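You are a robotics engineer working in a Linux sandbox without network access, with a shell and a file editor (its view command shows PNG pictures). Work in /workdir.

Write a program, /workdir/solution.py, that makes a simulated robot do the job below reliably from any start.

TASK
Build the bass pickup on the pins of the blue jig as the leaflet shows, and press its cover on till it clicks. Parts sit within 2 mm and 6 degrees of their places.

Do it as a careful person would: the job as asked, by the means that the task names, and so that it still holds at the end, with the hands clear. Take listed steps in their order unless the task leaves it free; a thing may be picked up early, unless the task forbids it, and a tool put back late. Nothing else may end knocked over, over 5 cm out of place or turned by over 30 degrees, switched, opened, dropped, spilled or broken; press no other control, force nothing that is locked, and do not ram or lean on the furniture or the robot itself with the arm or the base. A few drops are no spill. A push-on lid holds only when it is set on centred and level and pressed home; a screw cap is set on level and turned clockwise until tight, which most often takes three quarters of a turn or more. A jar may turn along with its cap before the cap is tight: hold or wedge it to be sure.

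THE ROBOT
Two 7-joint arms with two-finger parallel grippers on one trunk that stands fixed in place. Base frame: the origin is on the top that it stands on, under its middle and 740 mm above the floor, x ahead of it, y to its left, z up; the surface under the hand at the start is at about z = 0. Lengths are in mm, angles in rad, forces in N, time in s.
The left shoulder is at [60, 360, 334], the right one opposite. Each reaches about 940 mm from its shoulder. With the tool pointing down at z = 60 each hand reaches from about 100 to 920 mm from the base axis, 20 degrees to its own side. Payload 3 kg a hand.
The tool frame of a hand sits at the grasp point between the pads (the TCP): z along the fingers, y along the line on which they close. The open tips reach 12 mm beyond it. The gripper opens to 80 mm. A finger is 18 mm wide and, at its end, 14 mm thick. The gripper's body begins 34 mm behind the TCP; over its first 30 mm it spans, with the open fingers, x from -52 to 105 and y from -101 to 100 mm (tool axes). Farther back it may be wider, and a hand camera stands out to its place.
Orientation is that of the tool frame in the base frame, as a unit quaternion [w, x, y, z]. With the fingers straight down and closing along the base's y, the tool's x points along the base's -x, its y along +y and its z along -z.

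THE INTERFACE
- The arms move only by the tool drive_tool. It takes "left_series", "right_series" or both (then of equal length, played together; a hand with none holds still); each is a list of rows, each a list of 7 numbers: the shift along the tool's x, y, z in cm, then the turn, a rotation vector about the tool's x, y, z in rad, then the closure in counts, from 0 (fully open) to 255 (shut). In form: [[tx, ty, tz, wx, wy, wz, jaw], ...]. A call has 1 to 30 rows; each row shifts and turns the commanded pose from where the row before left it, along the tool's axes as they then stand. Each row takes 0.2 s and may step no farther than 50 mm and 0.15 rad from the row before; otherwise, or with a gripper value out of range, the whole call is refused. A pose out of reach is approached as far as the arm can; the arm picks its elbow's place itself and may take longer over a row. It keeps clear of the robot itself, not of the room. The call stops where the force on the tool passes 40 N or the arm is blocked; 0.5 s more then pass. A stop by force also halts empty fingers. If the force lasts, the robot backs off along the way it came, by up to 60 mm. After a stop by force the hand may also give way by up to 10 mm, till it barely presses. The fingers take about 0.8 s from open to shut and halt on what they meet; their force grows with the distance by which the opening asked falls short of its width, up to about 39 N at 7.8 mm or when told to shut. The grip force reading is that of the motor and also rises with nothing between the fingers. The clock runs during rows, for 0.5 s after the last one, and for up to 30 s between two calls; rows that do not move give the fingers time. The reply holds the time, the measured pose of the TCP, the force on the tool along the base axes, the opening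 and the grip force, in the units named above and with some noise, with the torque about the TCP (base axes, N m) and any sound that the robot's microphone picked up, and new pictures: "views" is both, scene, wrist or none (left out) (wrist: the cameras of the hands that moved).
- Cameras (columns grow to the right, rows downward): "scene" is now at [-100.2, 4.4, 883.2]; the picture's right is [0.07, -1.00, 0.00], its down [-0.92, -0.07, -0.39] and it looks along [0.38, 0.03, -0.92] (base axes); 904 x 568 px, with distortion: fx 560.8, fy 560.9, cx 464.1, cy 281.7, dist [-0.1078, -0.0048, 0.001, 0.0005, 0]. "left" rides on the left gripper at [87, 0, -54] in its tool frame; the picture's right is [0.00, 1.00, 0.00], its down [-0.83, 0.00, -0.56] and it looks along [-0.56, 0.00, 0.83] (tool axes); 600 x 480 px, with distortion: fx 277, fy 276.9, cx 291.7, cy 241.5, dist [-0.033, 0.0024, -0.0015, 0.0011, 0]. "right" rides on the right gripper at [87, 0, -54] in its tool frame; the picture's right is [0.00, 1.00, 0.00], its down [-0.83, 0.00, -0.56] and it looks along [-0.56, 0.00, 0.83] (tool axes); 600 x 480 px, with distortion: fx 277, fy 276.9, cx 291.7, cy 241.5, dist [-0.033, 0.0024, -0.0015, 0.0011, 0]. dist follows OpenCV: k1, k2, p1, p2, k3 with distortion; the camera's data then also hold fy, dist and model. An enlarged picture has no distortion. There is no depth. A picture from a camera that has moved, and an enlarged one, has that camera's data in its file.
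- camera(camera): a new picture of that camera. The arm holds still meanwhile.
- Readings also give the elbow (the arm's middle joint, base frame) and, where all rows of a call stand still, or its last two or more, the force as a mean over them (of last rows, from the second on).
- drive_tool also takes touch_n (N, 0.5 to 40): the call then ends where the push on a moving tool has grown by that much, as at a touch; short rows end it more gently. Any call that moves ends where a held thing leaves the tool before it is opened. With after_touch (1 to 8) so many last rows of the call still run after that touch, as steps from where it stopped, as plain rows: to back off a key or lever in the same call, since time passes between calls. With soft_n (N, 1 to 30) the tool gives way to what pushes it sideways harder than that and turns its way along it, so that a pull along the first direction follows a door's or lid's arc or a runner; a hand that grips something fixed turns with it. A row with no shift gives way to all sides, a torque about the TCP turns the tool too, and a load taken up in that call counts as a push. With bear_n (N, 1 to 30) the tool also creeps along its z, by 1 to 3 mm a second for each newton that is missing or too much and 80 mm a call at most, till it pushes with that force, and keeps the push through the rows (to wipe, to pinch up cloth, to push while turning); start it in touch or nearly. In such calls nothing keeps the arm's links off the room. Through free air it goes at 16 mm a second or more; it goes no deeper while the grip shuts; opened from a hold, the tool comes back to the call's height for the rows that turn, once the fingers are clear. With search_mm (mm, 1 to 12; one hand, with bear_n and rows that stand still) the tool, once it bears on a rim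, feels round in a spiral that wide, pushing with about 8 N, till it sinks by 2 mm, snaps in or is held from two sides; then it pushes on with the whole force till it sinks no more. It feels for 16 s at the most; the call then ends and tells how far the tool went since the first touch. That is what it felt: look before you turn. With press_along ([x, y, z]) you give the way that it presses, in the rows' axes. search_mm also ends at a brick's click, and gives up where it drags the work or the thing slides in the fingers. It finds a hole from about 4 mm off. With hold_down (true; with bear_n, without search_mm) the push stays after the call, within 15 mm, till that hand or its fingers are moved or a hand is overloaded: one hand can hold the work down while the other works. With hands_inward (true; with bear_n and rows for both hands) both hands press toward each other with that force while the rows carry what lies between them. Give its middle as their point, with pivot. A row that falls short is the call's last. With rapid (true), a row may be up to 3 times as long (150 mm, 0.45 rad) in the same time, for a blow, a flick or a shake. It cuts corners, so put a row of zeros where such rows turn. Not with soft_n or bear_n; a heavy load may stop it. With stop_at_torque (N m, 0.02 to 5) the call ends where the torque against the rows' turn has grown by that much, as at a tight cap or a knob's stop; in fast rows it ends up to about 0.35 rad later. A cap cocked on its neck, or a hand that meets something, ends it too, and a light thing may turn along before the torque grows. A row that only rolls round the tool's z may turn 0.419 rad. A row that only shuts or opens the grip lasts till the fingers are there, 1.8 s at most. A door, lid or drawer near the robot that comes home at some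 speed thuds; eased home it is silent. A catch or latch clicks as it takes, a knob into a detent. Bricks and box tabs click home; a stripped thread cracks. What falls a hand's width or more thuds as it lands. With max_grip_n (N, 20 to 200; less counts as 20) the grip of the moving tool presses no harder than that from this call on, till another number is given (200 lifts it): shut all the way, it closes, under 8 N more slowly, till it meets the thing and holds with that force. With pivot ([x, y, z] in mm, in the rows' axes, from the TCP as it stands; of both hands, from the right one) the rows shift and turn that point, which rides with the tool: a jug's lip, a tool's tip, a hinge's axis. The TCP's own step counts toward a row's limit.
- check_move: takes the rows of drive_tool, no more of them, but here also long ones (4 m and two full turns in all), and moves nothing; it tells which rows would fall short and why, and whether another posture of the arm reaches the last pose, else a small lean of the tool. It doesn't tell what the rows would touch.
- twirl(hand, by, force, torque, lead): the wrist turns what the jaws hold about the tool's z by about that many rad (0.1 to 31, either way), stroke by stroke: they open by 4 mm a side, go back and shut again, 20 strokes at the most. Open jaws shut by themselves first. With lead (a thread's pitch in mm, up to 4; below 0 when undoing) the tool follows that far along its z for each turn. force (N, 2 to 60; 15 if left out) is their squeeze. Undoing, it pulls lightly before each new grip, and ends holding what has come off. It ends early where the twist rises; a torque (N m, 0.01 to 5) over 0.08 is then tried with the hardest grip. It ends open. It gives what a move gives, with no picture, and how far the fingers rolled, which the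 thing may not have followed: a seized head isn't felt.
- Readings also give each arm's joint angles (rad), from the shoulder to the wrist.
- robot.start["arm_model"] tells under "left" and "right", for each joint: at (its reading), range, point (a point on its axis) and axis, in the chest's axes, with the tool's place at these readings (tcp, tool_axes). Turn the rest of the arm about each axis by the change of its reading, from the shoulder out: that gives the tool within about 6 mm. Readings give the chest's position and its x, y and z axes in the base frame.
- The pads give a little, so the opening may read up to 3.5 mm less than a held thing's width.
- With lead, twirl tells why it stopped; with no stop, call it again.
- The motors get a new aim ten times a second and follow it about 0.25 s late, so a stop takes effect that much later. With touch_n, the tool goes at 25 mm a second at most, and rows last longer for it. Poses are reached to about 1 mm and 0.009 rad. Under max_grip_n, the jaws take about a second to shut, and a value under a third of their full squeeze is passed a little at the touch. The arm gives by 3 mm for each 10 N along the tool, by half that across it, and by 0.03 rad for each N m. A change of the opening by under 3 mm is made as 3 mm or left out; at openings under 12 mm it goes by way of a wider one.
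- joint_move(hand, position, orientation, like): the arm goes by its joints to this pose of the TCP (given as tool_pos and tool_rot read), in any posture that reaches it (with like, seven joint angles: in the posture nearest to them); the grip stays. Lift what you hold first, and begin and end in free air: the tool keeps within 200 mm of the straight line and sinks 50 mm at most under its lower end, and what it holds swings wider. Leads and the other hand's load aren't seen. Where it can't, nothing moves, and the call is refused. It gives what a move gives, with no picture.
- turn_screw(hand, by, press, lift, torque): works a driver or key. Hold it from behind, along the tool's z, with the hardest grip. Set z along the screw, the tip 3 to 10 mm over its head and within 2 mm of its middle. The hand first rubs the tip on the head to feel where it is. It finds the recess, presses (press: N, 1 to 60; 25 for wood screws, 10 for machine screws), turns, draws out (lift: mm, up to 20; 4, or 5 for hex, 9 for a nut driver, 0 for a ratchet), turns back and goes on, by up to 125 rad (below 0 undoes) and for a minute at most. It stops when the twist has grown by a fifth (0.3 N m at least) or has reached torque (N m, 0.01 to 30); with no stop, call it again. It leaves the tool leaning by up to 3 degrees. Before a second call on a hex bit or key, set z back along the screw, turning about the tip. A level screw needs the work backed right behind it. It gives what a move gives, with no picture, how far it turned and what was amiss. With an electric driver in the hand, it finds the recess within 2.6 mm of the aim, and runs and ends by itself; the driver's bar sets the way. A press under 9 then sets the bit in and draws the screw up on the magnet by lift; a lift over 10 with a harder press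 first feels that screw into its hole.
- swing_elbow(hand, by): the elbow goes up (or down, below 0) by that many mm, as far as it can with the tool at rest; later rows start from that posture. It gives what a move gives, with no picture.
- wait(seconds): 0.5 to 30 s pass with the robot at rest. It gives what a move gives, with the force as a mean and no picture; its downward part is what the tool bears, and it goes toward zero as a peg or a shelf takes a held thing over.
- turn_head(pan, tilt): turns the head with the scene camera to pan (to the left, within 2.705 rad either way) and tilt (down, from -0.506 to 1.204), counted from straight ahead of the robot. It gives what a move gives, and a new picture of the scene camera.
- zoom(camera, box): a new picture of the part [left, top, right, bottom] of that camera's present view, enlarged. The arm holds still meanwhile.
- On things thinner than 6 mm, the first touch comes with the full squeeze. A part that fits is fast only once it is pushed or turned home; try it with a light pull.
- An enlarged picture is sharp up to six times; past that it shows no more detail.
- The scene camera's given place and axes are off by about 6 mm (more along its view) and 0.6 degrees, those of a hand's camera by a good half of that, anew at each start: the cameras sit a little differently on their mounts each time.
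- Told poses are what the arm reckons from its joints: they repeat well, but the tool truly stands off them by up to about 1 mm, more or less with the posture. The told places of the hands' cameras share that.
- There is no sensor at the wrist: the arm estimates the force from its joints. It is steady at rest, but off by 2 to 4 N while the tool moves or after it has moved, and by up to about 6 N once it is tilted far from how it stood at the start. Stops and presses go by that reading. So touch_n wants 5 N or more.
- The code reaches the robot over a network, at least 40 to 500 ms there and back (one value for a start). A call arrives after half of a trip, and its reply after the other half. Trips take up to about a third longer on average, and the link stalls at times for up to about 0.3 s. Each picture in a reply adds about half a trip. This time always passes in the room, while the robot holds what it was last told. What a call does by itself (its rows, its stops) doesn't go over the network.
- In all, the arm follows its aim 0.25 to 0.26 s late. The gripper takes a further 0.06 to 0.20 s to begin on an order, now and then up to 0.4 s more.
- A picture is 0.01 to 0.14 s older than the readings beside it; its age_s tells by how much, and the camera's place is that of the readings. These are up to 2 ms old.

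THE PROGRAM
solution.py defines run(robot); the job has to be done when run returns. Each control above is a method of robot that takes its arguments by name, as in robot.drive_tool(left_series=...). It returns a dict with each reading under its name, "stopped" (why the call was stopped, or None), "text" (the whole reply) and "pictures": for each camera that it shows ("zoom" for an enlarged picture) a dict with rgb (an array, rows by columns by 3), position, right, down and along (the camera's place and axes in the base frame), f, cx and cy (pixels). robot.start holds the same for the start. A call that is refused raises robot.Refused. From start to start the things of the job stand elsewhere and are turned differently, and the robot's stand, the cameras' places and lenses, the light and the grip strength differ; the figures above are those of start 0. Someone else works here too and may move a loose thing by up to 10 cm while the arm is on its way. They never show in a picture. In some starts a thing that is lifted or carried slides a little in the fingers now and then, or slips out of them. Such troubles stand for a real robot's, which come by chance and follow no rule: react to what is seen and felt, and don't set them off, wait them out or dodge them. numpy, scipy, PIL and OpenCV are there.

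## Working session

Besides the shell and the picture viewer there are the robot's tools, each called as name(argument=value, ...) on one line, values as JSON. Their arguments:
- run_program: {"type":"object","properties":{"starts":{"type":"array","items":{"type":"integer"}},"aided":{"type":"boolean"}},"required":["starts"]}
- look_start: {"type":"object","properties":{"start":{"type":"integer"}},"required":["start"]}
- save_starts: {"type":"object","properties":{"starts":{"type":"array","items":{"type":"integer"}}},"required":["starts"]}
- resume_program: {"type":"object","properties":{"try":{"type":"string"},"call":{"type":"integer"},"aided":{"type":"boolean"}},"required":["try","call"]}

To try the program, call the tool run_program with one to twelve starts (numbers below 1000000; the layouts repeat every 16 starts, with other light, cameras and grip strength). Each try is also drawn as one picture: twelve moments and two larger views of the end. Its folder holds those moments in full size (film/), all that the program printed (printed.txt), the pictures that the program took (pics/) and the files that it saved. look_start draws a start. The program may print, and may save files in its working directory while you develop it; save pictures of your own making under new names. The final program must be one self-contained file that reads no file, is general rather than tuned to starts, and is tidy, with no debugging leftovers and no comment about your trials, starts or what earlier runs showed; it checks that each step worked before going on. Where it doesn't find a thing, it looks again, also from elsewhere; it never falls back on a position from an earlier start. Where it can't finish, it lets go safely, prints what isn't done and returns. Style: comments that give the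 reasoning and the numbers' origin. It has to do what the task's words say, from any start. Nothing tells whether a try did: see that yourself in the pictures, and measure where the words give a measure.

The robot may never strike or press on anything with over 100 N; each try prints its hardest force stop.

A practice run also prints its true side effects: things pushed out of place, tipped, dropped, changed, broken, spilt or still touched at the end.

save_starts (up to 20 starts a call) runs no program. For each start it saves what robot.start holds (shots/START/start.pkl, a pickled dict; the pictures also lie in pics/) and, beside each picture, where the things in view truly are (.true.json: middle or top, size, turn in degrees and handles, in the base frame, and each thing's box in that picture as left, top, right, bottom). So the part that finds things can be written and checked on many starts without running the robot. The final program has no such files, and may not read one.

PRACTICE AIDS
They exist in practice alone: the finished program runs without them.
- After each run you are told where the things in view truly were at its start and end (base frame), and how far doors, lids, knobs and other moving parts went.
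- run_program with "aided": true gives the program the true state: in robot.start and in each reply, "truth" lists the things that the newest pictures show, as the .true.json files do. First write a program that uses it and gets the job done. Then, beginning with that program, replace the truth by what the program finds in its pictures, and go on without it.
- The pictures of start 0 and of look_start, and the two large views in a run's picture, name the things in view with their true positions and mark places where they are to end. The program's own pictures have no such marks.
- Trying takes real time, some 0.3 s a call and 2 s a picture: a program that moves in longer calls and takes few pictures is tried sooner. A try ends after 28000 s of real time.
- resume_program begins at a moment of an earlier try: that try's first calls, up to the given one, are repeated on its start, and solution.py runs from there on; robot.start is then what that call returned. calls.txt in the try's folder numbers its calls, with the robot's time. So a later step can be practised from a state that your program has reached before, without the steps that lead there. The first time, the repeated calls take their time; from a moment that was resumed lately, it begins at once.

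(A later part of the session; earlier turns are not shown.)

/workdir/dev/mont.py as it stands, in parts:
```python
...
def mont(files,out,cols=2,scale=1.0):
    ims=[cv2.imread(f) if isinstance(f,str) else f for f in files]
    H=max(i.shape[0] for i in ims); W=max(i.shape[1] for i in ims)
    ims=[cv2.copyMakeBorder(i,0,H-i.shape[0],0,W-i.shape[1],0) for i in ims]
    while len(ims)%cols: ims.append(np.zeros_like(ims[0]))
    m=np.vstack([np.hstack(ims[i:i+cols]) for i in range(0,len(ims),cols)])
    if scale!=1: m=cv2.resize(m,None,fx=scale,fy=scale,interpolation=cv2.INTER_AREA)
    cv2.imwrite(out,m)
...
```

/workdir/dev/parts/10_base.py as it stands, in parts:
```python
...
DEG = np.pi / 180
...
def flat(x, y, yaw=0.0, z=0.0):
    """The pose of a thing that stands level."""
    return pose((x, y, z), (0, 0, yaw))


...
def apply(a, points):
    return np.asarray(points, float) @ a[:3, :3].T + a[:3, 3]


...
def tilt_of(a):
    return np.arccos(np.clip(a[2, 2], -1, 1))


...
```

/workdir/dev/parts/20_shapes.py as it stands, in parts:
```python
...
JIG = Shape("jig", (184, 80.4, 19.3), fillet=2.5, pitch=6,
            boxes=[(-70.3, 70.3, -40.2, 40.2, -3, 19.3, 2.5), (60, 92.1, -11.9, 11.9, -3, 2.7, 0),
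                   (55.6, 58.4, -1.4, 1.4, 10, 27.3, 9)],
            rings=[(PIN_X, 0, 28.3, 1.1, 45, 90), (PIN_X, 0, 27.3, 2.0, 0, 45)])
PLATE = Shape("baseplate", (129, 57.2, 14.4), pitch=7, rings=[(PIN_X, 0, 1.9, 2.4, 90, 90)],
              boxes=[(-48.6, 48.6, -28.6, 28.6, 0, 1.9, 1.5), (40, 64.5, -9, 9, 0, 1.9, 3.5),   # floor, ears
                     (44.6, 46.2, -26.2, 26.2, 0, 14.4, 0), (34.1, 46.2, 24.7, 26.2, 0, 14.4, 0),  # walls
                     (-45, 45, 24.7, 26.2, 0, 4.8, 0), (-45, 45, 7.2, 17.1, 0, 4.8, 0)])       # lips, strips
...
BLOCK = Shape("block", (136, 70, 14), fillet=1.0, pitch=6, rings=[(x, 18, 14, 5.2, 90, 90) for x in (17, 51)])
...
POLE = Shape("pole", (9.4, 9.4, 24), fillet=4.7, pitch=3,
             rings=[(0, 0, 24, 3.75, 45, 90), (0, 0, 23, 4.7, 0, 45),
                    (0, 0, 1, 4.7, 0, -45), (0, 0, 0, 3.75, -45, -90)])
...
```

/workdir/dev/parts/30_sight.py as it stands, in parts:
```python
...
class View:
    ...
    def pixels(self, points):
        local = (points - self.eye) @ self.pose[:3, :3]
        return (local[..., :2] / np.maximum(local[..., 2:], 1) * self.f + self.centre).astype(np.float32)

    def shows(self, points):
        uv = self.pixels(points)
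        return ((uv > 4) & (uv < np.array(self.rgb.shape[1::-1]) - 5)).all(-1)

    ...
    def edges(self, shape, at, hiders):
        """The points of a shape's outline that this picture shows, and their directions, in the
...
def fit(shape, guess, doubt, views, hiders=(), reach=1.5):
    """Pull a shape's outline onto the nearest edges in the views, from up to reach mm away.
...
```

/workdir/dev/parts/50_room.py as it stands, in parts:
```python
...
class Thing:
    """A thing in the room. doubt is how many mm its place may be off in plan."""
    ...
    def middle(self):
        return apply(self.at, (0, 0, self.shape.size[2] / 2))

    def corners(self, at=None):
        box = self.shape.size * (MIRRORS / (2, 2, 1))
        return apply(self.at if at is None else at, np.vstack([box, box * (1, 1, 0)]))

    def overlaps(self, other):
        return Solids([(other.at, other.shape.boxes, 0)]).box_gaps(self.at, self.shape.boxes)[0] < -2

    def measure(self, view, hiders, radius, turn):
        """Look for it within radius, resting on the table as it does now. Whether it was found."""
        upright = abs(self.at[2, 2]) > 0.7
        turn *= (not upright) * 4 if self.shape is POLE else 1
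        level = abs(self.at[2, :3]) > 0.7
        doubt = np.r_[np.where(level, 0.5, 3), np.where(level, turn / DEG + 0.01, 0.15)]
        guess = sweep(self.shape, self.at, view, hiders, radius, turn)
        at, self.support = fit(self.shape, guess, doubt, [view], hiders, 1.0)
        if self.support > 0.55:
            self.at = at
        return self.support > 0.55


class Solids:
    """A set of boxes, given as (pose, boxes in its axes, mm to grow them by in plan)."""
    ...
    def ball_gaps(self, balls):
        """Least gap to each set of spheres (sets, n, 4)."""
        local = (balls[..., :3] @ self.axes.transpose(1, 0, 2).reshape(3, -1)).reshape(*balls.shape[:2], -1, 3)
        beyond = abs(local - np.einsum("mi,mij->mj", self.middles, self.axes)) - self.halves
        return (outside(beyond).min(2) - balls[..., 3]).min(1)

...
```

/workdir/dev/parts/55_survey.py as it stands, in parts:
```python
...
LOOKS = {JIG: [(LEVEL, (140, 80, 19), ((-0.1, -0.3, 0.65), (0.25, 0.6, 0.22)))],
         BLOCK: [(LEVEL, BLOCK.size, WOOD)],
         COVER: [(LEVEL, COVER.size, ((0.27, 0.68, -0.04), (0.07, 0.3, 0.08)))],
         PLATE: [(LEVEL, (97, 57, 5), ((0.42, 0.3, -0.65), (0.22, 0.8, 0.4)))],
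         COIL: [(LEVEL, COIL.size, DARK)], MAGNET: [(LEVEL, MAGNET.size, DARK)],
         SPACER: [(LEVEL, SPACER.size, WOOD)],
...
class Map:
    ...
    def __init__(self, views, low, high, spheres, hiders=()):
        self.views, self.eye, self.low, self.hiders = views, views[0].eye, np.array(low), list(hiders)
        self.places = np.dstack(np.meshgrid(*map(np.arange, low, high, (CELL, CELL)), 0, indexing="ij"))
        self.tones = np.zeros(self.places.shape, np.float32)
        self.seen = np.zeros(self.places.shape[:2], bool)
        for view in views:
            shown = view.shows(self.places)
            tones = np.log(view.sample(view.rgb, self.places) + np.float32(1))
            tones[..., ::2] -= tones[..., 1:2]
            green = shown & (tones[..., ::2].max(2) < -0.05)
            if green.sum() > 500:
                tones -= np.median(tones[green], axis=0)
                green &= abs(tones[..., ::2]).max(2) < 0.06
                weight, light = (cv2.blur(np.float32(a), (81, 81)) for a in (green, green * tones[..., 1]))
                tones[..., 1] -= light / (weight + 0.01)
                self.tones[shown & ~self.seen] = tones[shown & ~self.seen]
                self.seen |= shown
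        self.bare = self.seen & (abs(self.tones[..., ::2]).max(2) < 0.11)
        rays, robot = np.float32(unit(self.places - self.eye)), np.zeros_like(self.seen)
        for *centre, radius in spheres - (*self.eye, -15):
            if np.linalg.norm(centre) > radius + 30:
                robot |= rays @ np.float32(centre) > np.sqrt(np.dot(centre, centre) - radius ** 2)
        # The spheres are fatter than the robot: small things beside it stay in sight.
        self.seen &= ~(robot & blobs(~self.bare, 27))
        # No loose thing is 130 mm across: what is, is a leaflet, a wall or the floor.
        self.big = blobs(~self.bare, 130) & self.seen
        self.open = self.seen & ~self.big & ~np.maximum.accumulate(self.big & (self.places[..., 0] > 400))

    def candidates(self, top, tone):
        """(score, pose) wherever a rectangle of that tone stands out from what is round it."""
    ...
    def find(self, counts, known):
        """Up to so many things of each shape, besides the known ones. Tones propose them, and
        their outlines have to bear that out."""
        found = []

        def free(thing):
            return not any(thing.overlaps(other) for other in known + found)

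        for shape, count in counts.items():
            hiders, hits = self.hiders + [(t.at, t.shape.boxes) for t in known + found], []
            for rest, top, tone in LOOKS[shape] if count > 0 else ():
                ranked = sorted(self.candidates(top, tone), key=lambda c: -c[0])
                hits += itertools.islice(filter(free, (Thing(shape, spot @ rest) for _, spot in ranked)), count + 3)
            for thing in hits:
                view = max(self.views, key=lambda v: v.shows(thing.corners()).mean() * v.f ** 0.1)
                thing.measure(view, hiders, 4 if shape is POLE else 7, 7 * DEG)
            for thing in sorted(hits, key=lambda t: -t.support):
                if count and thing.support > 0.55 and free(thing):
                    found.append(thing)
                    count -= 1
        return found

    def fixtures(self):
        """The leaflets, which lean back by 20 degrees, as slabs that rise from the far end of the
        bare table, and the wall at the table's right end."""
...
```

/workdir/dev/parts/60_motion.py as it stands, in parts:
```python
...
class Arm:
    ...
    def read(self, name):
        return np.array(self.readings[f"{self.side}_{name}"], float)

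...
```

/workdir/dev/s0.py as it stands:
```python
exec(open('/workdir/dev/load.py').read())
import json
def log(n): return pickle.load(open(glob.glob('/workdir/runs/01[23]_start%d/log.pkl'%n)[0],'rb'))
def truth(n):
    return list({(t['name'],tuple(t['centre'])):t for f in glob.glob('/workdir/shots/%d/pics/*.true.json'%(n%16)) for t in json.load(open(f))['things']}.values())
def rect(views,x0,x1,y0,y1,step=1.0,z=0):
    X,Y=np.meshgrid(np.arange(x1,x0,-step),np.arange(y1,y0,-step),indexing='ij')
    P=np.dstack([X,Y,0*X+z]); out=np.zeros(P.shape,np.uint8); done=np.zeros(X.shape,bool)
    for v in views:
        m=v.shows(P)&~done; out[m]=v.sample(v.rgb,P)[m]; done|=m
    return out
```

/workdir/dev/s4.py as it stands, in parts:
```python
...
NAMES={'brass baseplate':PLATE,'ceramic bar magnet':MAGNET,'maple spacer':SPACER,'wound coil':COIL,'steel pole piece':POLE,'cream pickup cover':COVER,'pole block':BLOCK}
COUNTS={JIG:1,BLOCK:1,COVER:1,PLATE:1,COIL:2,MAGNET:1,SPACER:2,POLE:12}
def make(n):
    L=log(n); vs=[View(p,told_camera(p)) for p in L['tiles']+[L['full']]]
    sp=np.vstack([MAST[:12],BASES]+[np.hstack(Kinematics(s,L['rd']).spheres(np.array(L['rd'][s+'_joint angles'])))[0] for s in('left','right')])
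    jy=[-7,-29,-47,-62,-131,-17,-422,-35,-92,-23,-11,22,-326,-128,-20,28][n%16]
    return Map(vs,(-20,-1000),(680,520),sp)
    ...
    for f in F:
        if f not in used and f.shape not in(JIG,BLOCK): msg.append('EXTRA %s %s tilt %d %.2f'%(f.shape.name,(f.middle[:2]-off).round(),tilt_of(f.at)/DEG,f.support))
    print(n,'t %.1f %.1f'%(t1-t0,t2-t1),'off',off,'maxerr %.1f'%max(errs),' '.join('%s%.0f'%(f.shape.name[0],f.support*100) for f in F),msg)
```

View /workdir/pics/m.png

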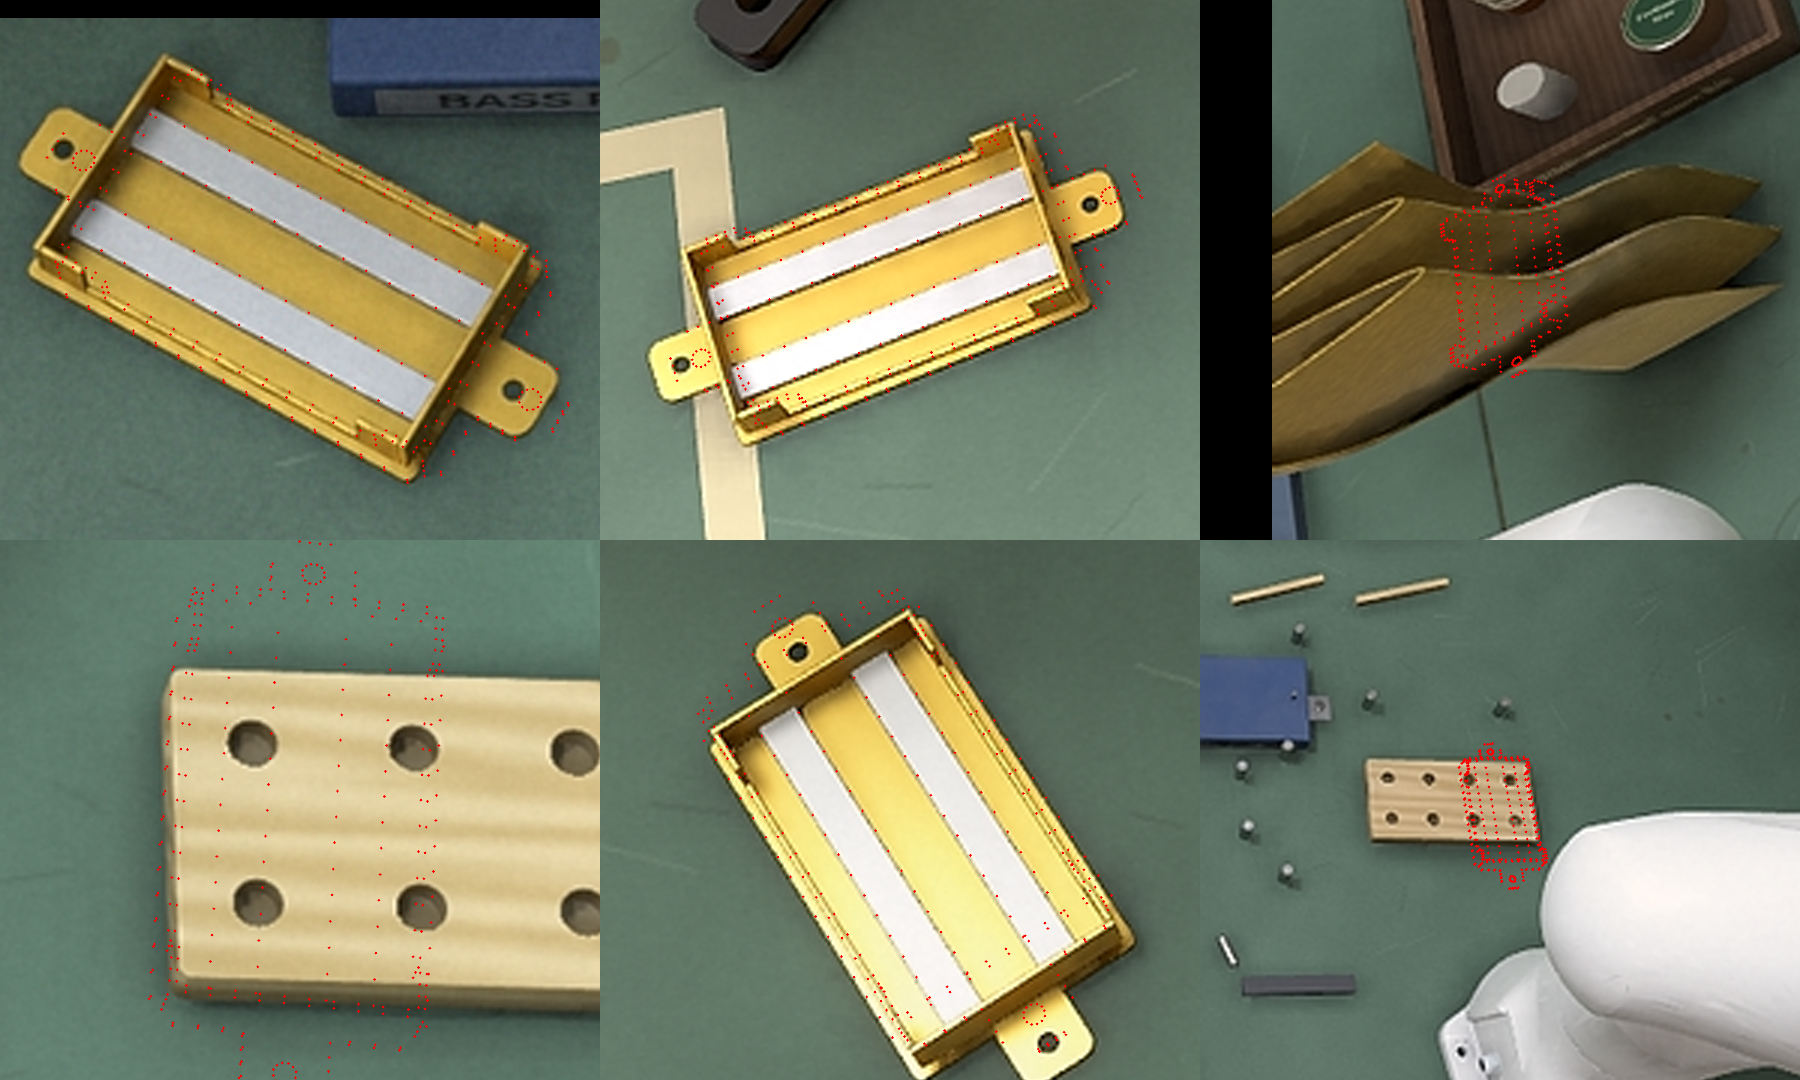

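```bash
cd /workdir && python3 - <<'E'
p='/workdir/dev/parts/55_survey.py'; s=open(p).read()
s=s.replace("thing.measure(view, hiders, 4 if shape is POLE else 7, 7 * DEG)","thing.measure(view, hiders, 2 + shape.size.max() / 9, 6 * DEG)")
s=s.replace("~np.maximum.accumulate(self.big & (self.places[..., 0] > 400))","~np.maximum.accumulate(self.big & (self.places[..., 0] > 400))\n        self.open &= self.places[..., 0] < 620")
open(p,'w').write(s)
p='/workdir/dev/parts/50_room.py'; s=open(p).read()
a=s.index("    def overlaps"); b=s.index("    def measure")
s=s[:a]+'''    def overlaps(self, other):
        """Whether its middle lies on the other's ground; two cameras may differ by 10 mm on that."""
        gap = Solids([(other.at, other.shape.boxes, 0)]).ball_gaps(np.array([[[*self.middle[:2], 1, 0]]]))[0]
        return gap < (8 if other.shape is self.shape is POLE else 1.5)

'''+s[b:]
open(p,'w').write(s)
E
python3 dev/s4.py 16 21 22 24 25 26 27 28 30; cat > /tmp/a.py <<'E'
__name__='x'
exec(open('/workdir/dev/s4.py').read())
def resid(n,F):
    T=[t for t in truth(n) if t['name'] in NAMES]
    off=np.median([min((f.middle[:2]-t['centre'][:2] for t in T if NAMES[t['name']] is f.shape),key=np.linalg.norm) for f in F if f.shape not in(JIG,BLOCK,POLE)],0)
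    pr=[(f.middle[:2],t['centre'][:2]) for t in T for f in F if f.shape is NAMES[t['name']] and np.hypot(*(f.middle[:2]-off-t['centre'][:2]))<12]
    a,b=[np.array(x)@(1,1j) for x in zip(*pr)]; a=a-a.mean(); b=b-b.mean(); k=(b*a.conj()).sum()/(abs(a)**2).sum()
    return 'scale %.2f%% yaw %.2f maxres rigid %.1f'%(100*(abs(k)-1),np.angle(k)/DEG,abs(a*k/abs(k)-b).max())
for n in range(16,32):
    M=make(n); F=M.find(COUNTS,[]); j=F[0]; v=max(M.views,key=lambda v: v.shows(j.corners()).mean()*v.f**.1)
    at,s=fit(JIG,j.at,(3,3,8,.3,.3,2),[v],[],1.0)
    print(n,resid(n,F),'| jig',p6(at),'%.2f'%s,'-> scale %.2f%%'%(-100*at[2,3]/880))
E
python3 /tmp/a.py
```

```text
16 t 1.2 12.1 off [ 7.25 -7.35] maxerr 4.3 j67 b99 c96 b90 c100 c96 m79 s91 s90 p86 p86 p85 p83 p83 p82 p81 p78 []
21 t 1.1 10.8 off [-8.15  7.14] maxerr 3.7 j75 b82 c81 b90 c100 c100 m86 s82 s81 p90 p87 p81 p80 p79 p79 p69 p68 []
22 t 0.9 7.6 off [5.6  5.51] maxerr 3.2 j85 c89 b93 c92 c91 s95 s94 p89 p80 p78 p70 p66 ['MISS ceramic bar magnet [159.0, -475.0]', 'MISS steel pole piece [217.0, -733.0]', 'MISS steel pole piece [216.0, -697.0]', 'MISS steel pole piece [149.0, -413.0]', 'MISS steel pole piece [239.0, -434.0]', 'EXTRA pole [481. 364.] tilt 0 0.66']
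24 t 0.7 9.8 off [ 9.85 25.84] maxerr 2.6 j85 b91 c90 b87 c97 c96 m89 s85 s83 p87 p83 p81 p81 p79 p78 p71 ['MISS steel pole piece [123.0, -105.0]']
25 t 0.9 9.3 off [-8.16  0.34] maxerr 4.6 j81 b82 c91 c98 c91 m88 s77 s77 p84 p83 p81 p77 p77 p77 p68 p68 p61 p61 p59 ['MISS brass baseplate [208.0, 207.0]', 'EXTRA pole [233. 183.] tilt 90 0.61', 'EXTRA pole [247. 215.] tilt 90 0.61', 'EXTRA pole [175. 208.] tilt 89 0.59']
26 t 1.0 9.3 off [ 1.25 10.69] maxerr 6.7 j80 b100 c96 b87 c99 c98 m83 s98 s90 p92 p89 p86 p85 p83 p80 p78 p75 ['EXTRA pole [260. -87.] tilt 0 0.83', 'EXTRA pole [111. -46.] tilt 0 0.80']
27 t 0.8 9.3 off [-3.09 -4.88] maxerr 4.5 j77 b95 c92 b90 c100 c100 m84 s99 s98 p90 p84 p82 p80 p76 p76 p71 p70 []
28 t 1.0 8.4 off [-10.69  -1.13] maxerr 5.2 j65 c82 b81 c97 c93 m93 s73 s72 p90 p87 p85 p74 p66 p63 ['MISS steel pole piece [223.0, -353.0]', 'MISS pole block [252.0, -492.0]', 'EXTRA pole [476. 432.] tilt 0 0.74', 'EXTRA pole [496. 439.] tilt 90 0.63']
30 t 0.8 8.8 off [-3.62  4.83] maxerr 4.4 j82 b90 c91 b88 c100 c95 m76 s98 s95 p89 p86 p85 p85 p83 p80 p77 p73 []
16 scale -1.12% yaw 0.05 maxres rigid 3.9 | jig [344.55 -14.44   7.07  -0.38   0.12  89.95] 0.80 -> scale -0.80%
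17 scale 1.19% yaw 0.09 maxres rigid 3.6 | jig [342.84 -15.67  -0.84  -0.27  -0.21  90.08] 0.70 -> scale 0.10%
18 scale 0.04% yaw 0.23 maxres rigid 0.7 | jig [295.7  -60.36  -4.35   0.09   0.07  89.87] 0.96 -> scale 0.49%
19 scale 1.01% yaw -0.09 maxres rigid 3.4 | jig [281.2  -46.37  -3.36  -0.14   0.45  89.63] 0.68 -> scale 0.38%
20 scale -0.63% yaw -0.17 maxres rigid 2.5 | jig [ 343.4  -101.31    1.72   -0.32   -0.07   90.17] 0.79 -> scale -0.20%
21 scale 0.87% yaw 0.04 maxres rigid 2.9 | jig [337.7    0.21 -10.88  -0.14  -0.27  90.07] 0.87 -> scale 1.24%
22 scale -0.97% yaw 0.21 maxres rigid 3.2 | jig [ 346.99 -403.92   -1.03   -0.04    0.78   89.41] 0.88 -> scale 0.12%
23 scale -0.28% yaw -0.07 maxres rigid 2.5 | jig [354.26 -19.24  -2.79  -0.3    0.49  90.23] 0.72 -> scale 0.32%
24 scale -0.47% yaw 0.15 maxres rigid 1.6 | jig [349.92 -82.64  -0.02  -0.58  -0.29  89.84] 0.84 -> scale 0.00%
25 scale 0.75% yaw 0.79 maxres rigid 2.7 | jig [337.56  -7.17  -7.56   0.11  -0.49  89.39] 0.84 -> scale 0.86%
26 scale -1.18% yaw 0.67 maxres rigid 4.5 | jig [338.22   4.73   7.05  -0.21  -0.15  89.31] 0.88 -> scale -0.80%
27 scale -0.19% yaw 0.53 maxres rigid 2.5 | jig [288.46  38.21  -2.49  -0.14  -0.22  89.66] 0.79 -> scale 0.28%
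28 scale 1.36% yaw 0.41 maxres rigid 3.9 | jig [ 333.96 -310.68  -11.12   -0.25    0.14   89.39] 0.75 -> scale 1.26%
29 scale 0.56% yaw -0.39 maxres rigid 3.7 | jig [ 289.3  -111.65   -9.95    0.57    0.45   90.46] 0.80 -> scale 1.13%
30 scale 0.52% yaw 0.57 maxres rigid 1.9 | jig [339.47  -3.4   -6.63  -0.01  -0.45  89.51] 0.87 -> scale 0.75%
31 scale -0.24% yaw 0.47 maxres rigid 1.1 | jig [349.84  40.78   0.29  -0.31  -0.43  89.7 ] 0.91 -> scale -0.03%
```

```bash
cd /workdir && cat > /tmp/a.py <<'E'
__name__='x'
exec(open('/workdir/dev/s4.py').read())
ims=[]
for n,sh,k,p in ((25,PLATE,0,(200,207)),(24,POLE,1,(133,-80))):
    M=make(n); rest,top,tone=LOOKS[sh][k]
    c=[c for c in sorted(M.candidates(top,tone),key=lambda c:-c[0]) if np.hypot(*(c[1][:2,3]-p))<40]; print(n,[(round(s,2),p6(a)[[0,1,5]]) for s,a in c[:3]])
    i,j=((np.array(p)-M.low)/CELL).astype(int); print(M.tones[i-2:i+3,j-2:j+3].reshape(-1,3)[::3])
    th=Thing(sh,(c[0][1] if c else flat(*p))@rest); v=max(M.views,key=lambda v: v.shows(th.corners()).mean()*v.f**.1)
    print(th.measure(v,[],2+sh.size.max()/9,6*DEG),th.support,p6(th.at)); at=th.at
    u=v.pixels(th.middle).astype(int); k=5
    im=cv2.resize(v.rgb[:,:,::-1],None,fx=k,fy=k,interpolation=cv2.INTER_CUBIC)
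    for q in v.pixels(apply(at,v.edges(sh,at,[])[0])): cv2.circle(im,tuple(int(x) for x in (q+.5)*k),2,(0,0,255),-1)
    im=cv2.copyMakeBorder(im,500,500,500,500,0); u=u*k+500; r=450 if sh is PLATE else 150
    ims.append(cv2.resize(im[u[1]-r:u[1]+r,u[0]-r:u[0]+r],(500,500)))
mont(ims,'pics/m.png',2,1)
E
python3 /tmp/a.py | tail -26
```

```text
25 [(np.float32(0.33), array([227.13, 203.35, 175.  ]))]
[[ 0.25  0.57  0.12]
 [ 0.25  0.56  0.05]
 [ 0.25  0.57  0.03]
 [ 0.25  0.56  0.05]
 [ 0.25  0.57  0.01]
 [ 0.25  0.58  0.08]
 [ 0.25  0.57 -0.  ]
 [ 0.25  0.57 -0.04]
 [ 0.25  0.57  0.  ]]
False 0.47615442196813385 [227.13 203.35   0.     0.     0.   175.  ]
24 [(np.float32(0.69), array([130.93, -79.76,  20.65])), (np.float32(0.28), array([142.82, -78.28, 165.17])), (np.float32(0.27), array([119.04, -81.25, 165.17]))]
[[ 0.21  0.12  0.1 ]
 [ 0.18  0.03  0.1 ]
 [ 0.22  0.53  0.11]
 [ 0.15 -0.17  0.08]
 [ 0.22  0.78  0.11]
 [ 0.16 -0.13  0.05]
 [ 0.22  0.79  0.1 ]
 [ 0.19 -0.07  0.06]
 [ 0.21  0.61  0.11]]
False 0.4386219424042556 [119.7  -83.99   4.7  -20.65  90.     0.  ]<sys>:0: UserWarning: Gimbal lock detected. Setting third angle to zero since it is not possible to uniquely determine all angles.
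```

View /workdir/pics/m.png

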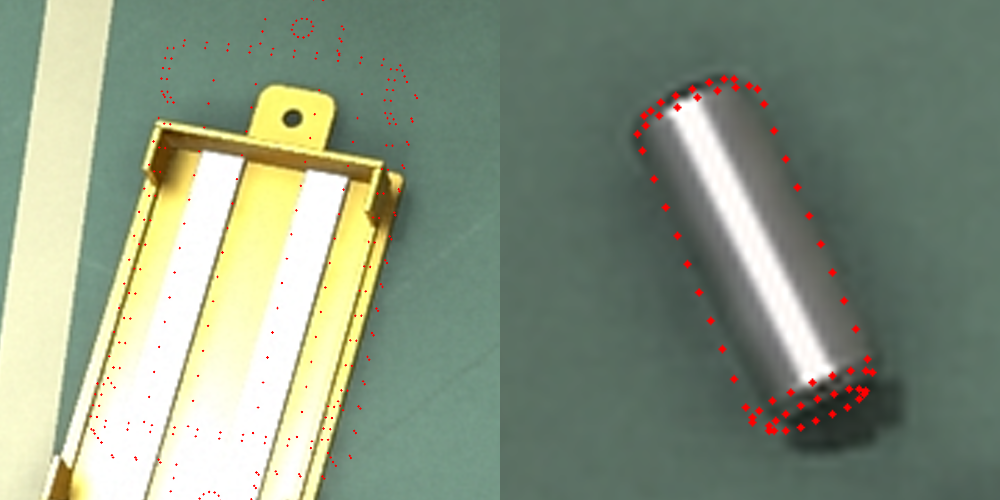

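```bash
cd /workdir && python3 - <<'E'
p='/workdir/dev/parts/55_survey.py'; s=open(p).read()
s=s.replace("((0.42, 0.3, -0.65), (0.22, 0.8, 0.4))","((0.38, 0.45, -0.35), (0.2, 0.7, 0.6))")
a=s.index("            hiders, hits ="); b=s.index("        return found")
s=s[:a]+'''            hiders, hits = self.hiders + [(t.at, t.shape.boxes) for t in known + found], []
            for rest, top, tone in LOOKS[shape] if count > 0 else ():
                tried = []
                for score, spot in sorted(self.candidates(top, tone), key=lambda c: -c[0]):
                    thing = Thing(shape, spot @ rest)
                    if len(tried) < count + 3 and sum(m > 1.05 for m, _ in tried) < count and free(thing):
                        view = max(self.views, key=lambda v: v.shows(thing.corners()).mean() * v.f ** 0.1)
                        if thing.measure(view, hiders, 2 + shape.size.max() / 12, 6 * DEG):
                            tried.append((thing.support + 0.5 * score, thing)); thing.score=score
                hits += tried
            for merit, thing in sorted(hits, key=lambda hit: -hit[0]):
                if count and merit > 0.72 and free(thing):
                    found.append(thing)
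                    count -= 1
'''+s[b:]
s=s.replace('''                        if thing.measure(view, hiders, 2 + shape.size.max() / 12, 6 * DEG):
                            tried.append((thing.support + 0.5 * score, thing)); thing.score=score
''','''                        borne_out = thing.measure(view, hiders, 2 + shape.size.max() / 12, 6 * DEG)
                        tried.append((borne_out * (thing.support + 0.5 * score), thing)); thing.score=score
''')
open(p,'w').write(s)
p='/workdir/dev/parts/50_room.py'; s=open(p).read()
s=s.replace('''        if self.support > 0.55:
            self.at = at
        return self.support > 0.55''','''        # The flanks of a lying pole mirror the table, so less of its outline shows.
        found = self.support > (0.55 if upright else 0.35)
        if found:
            self.at = at
        return found''')
open(p,'w').write(s)
p='/workdir/dev/s4.py'; s=open(p).read()
s=s.replace("'%s%.0f'%(f.shape.name[0],f.support*100)","'%s%.0f/%.0f'%(f.shape.name[0] if tilt_of(f.at)<1 else 'L',f.support*100,f.score*100)").replace("tilt %d %.2f'%(f.shape.name,(f.middle[:2]-off).round(),tilt_of(f.at)/DEG,f.support)","tilt %d %.2f %.2f'%(f.shape.name,(f.middle[:2]-off).round(),tilt_of(f.at)/DEG,f.support,f.score)")
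open(p,'w').write(s)
E
(python3 dev/s4.py $(seq 16 23) > /tmp/o1 & python3 dev/s4.py $(seq 24 31) >/tmp/o2; wait; cat /tmp/o1 /tmp/o2)
```

```text
16 t 1.2 4.5 off [ 7.33 -7.35] maxerr 4.4 j67/82 b99/86 c96/82 b81/65 c100/78 c96/76 m79/91 s91/87 s90/88 p86/97 p85/95 p81/99 p83/92 p82/95 p83/91 p86/79 p78/90 []
17 t 0.8 4.2 off [ 2.68 -7.41] maxerr 4.2 j67/77 b80/84 c79/82 b85/64 c97/76 c92/71 m94/90 s91/76 s89/75 p89/86 p87/89 p91/78 p84/93 p87/84 p78/93 p77/88 p67/91 []
18 t 1.0 5.4 off [ 2.19 -3.27] maxerr 1.4 j96/82 b88/86 c90/28 b91/65 c98/77 c94/73 m85/93 s100/86 s92/84 p83/94 p83/91 p78/96 p79/89 p85/76 p74/97 p70/65 []
19 t 0.9 4.9 off [-10.23  11.9 ] maxerr 3.6 j69/79 b83/85 c88/81 b87/66 c100/76 c98/73 m88/92 s97/85 s83/77 p89/83 p87/83 p80/94 p69/98 p68/90 p67/88 L74/74 p64/91 []
20 t 1.0 4.2 off [4.37 6.57] maxerr 2.6 j79/84 b92/86 c91/83 b85/63 c92/73 c81/73 m97/92 s100/88 s88/89 p85/89 p82/93 p80/94 p82/89 p82/88 p79/90 p77/92 p76/88 ['EXTRA pole [ 188. -115.] tilt 0 0.77 0.92', 'EXTRA pole [  62. -168.] tilt 0 0.76 0.88']
21 t 0.8 4.7 off [-8.15  7.14] maxerr 3.7 j75/78 b82/84 c81/80 b90/53 c100/80 c100/73 m86/95 s82/80 s81/75 p90/89 p87/92 p81/93 p79/91 p79/90 p80/86 p69/90 p68/90 []
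22 t 1.0 4.5 off [5.59 5.51] maxerr 3.2 j85/91 c89/83 b94/50 c92/75 c91/70 s95/82 s94/80 p89/90 p80/91 p78/92 p70/89 L50/64 p66/27 L47/55 L53/39 ['MISS ceramic bar magnet [159.0, -475.0]', 'MISS steel pole piece [217.0, -733.0]', 'MISS steel pole piece [216.0, -697.0]', 'MISS steel pole piece [149.0, -413.0]', 'MISS steel pole piece [239.0, -434.0]', 'EXTRA pole [ 604. -989.] tilt 89 0.50 0.64', 'EXTRA pole [481. 364.] tilt 0 0.66 0.27', 'EXTRA pole [ 577. -990.] tilt 89 0.47 0.55', 'EXTRA pole [ 297. -412.] tilt 89 0.53 0.39']
23 t 1.0 5.6 off [ 12.74 -12.08] maxerr 2.3 j70/81 b92/89 c96/83 b86/66 c100/78 c98/71 m96/96 s98/85 s92/93 p82/94 p84/90 p79/94 p75/96 p76/92 p73/93 p67/97 p66/98 L50/53 ['EXTRA pole [ 54. 273.] tilt 89 0.50 0.53']
24 t 1.1 5.2 off [ 9.85 25.84] maxerr 3.3 j85/85 b91/87 c90/84 b87/55 c97/79 c96/78 m89/94 s83/82 s85/72 p83/95 p87/83 p81/91 p81/87 p79/87 p78/88 p71/90 L44/69 L50/46 ['EXTRA pole [ 8. 41.] tilt 89 0.50 0.46']
25 t 0.8 4.2 off [-6.   0.7] maxerr 5.9 j81/77 b82/83 c91/82 b85/56 c98/71 c91/78 m88/95 s77/85 s77/80 p84/88 p81/93 p83/86 p77/95 p77/93 p77/93 p68/93 p68/91 []
26 t 0.9 4.0 off [ 1.25 10.69] maxerr 6.7 j80/79 b100/83 c96/85 b86/58 c98/70 c99/66 m83/70 s98/75 s90/79 p89/94 p86/91 p83/97 p92/76 p85/87 p78/90 p80/85 p75/90 ['EXTRA pole [260. -87.] tilt 0 0.83 0.97', 'EXTRA pole [111. -46.] tilt 0 0.80 0.85']
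27 t 0.9 4.4 off [-3.09 -4.88] maxerr 4.5 j77/75 b95/86 c92/85 b90/62 c100/77 c100/78 m84/94 s98/85 s99/78 p90/86 p84/97 p82/91 p80/93 p76/95 p76/94 p71/89 p70/84 []
28 t 0.9 3.9 off [-10.69  -1.13] maxerr 5.2 j65/92 c82/79 b81/66 c97/70 c93/64 m93/92 s72/81 s73/79 p90/93 p85/89 p87/82 L66/71 p74/47 L63/27 ['MISS steel pole piece [223.0, -353.0]', 'MISS pole block [252.0, -492.0]', 'EXTRA pole [476. 432.] tilt 0 0.74 0.47', 'EXTRA pole [496. 439.] tilt 90 0.63 0.27']
29 t 0.8 4.4 off [-6.1  -2.05] maxerr 5.9 j90/82 b86/74 c98/80 b92/68 c96/66 c96/64 m91/90 s95/81 s85/76 p87/92 p80/93 p79/91 p72/92 p72/87 L72/79 p67/88 L62/54 []
30 t 0.9 4.8 off [-3.62  4.83] maxerr 4.4 j82/81 b90/82 c91/82 b88/62 c100/76 c95/73 m76/92 s98/78 s95/82 p86/94 p89/89 p85/94 p83/97 p80/96 p85/77 p77/93 p73/83 []
31 t 0.8 4.6 off [ 9.1  -1.93] maxerr 2.9 j87/73 b97/86 c92/83 b87/63 c99/76 c99/64 m76/90 s99/86 s94/79 p84/91 p88/84 p83/93 p83/88 p79/95 p77/95 p67/75 p67/75 []
```

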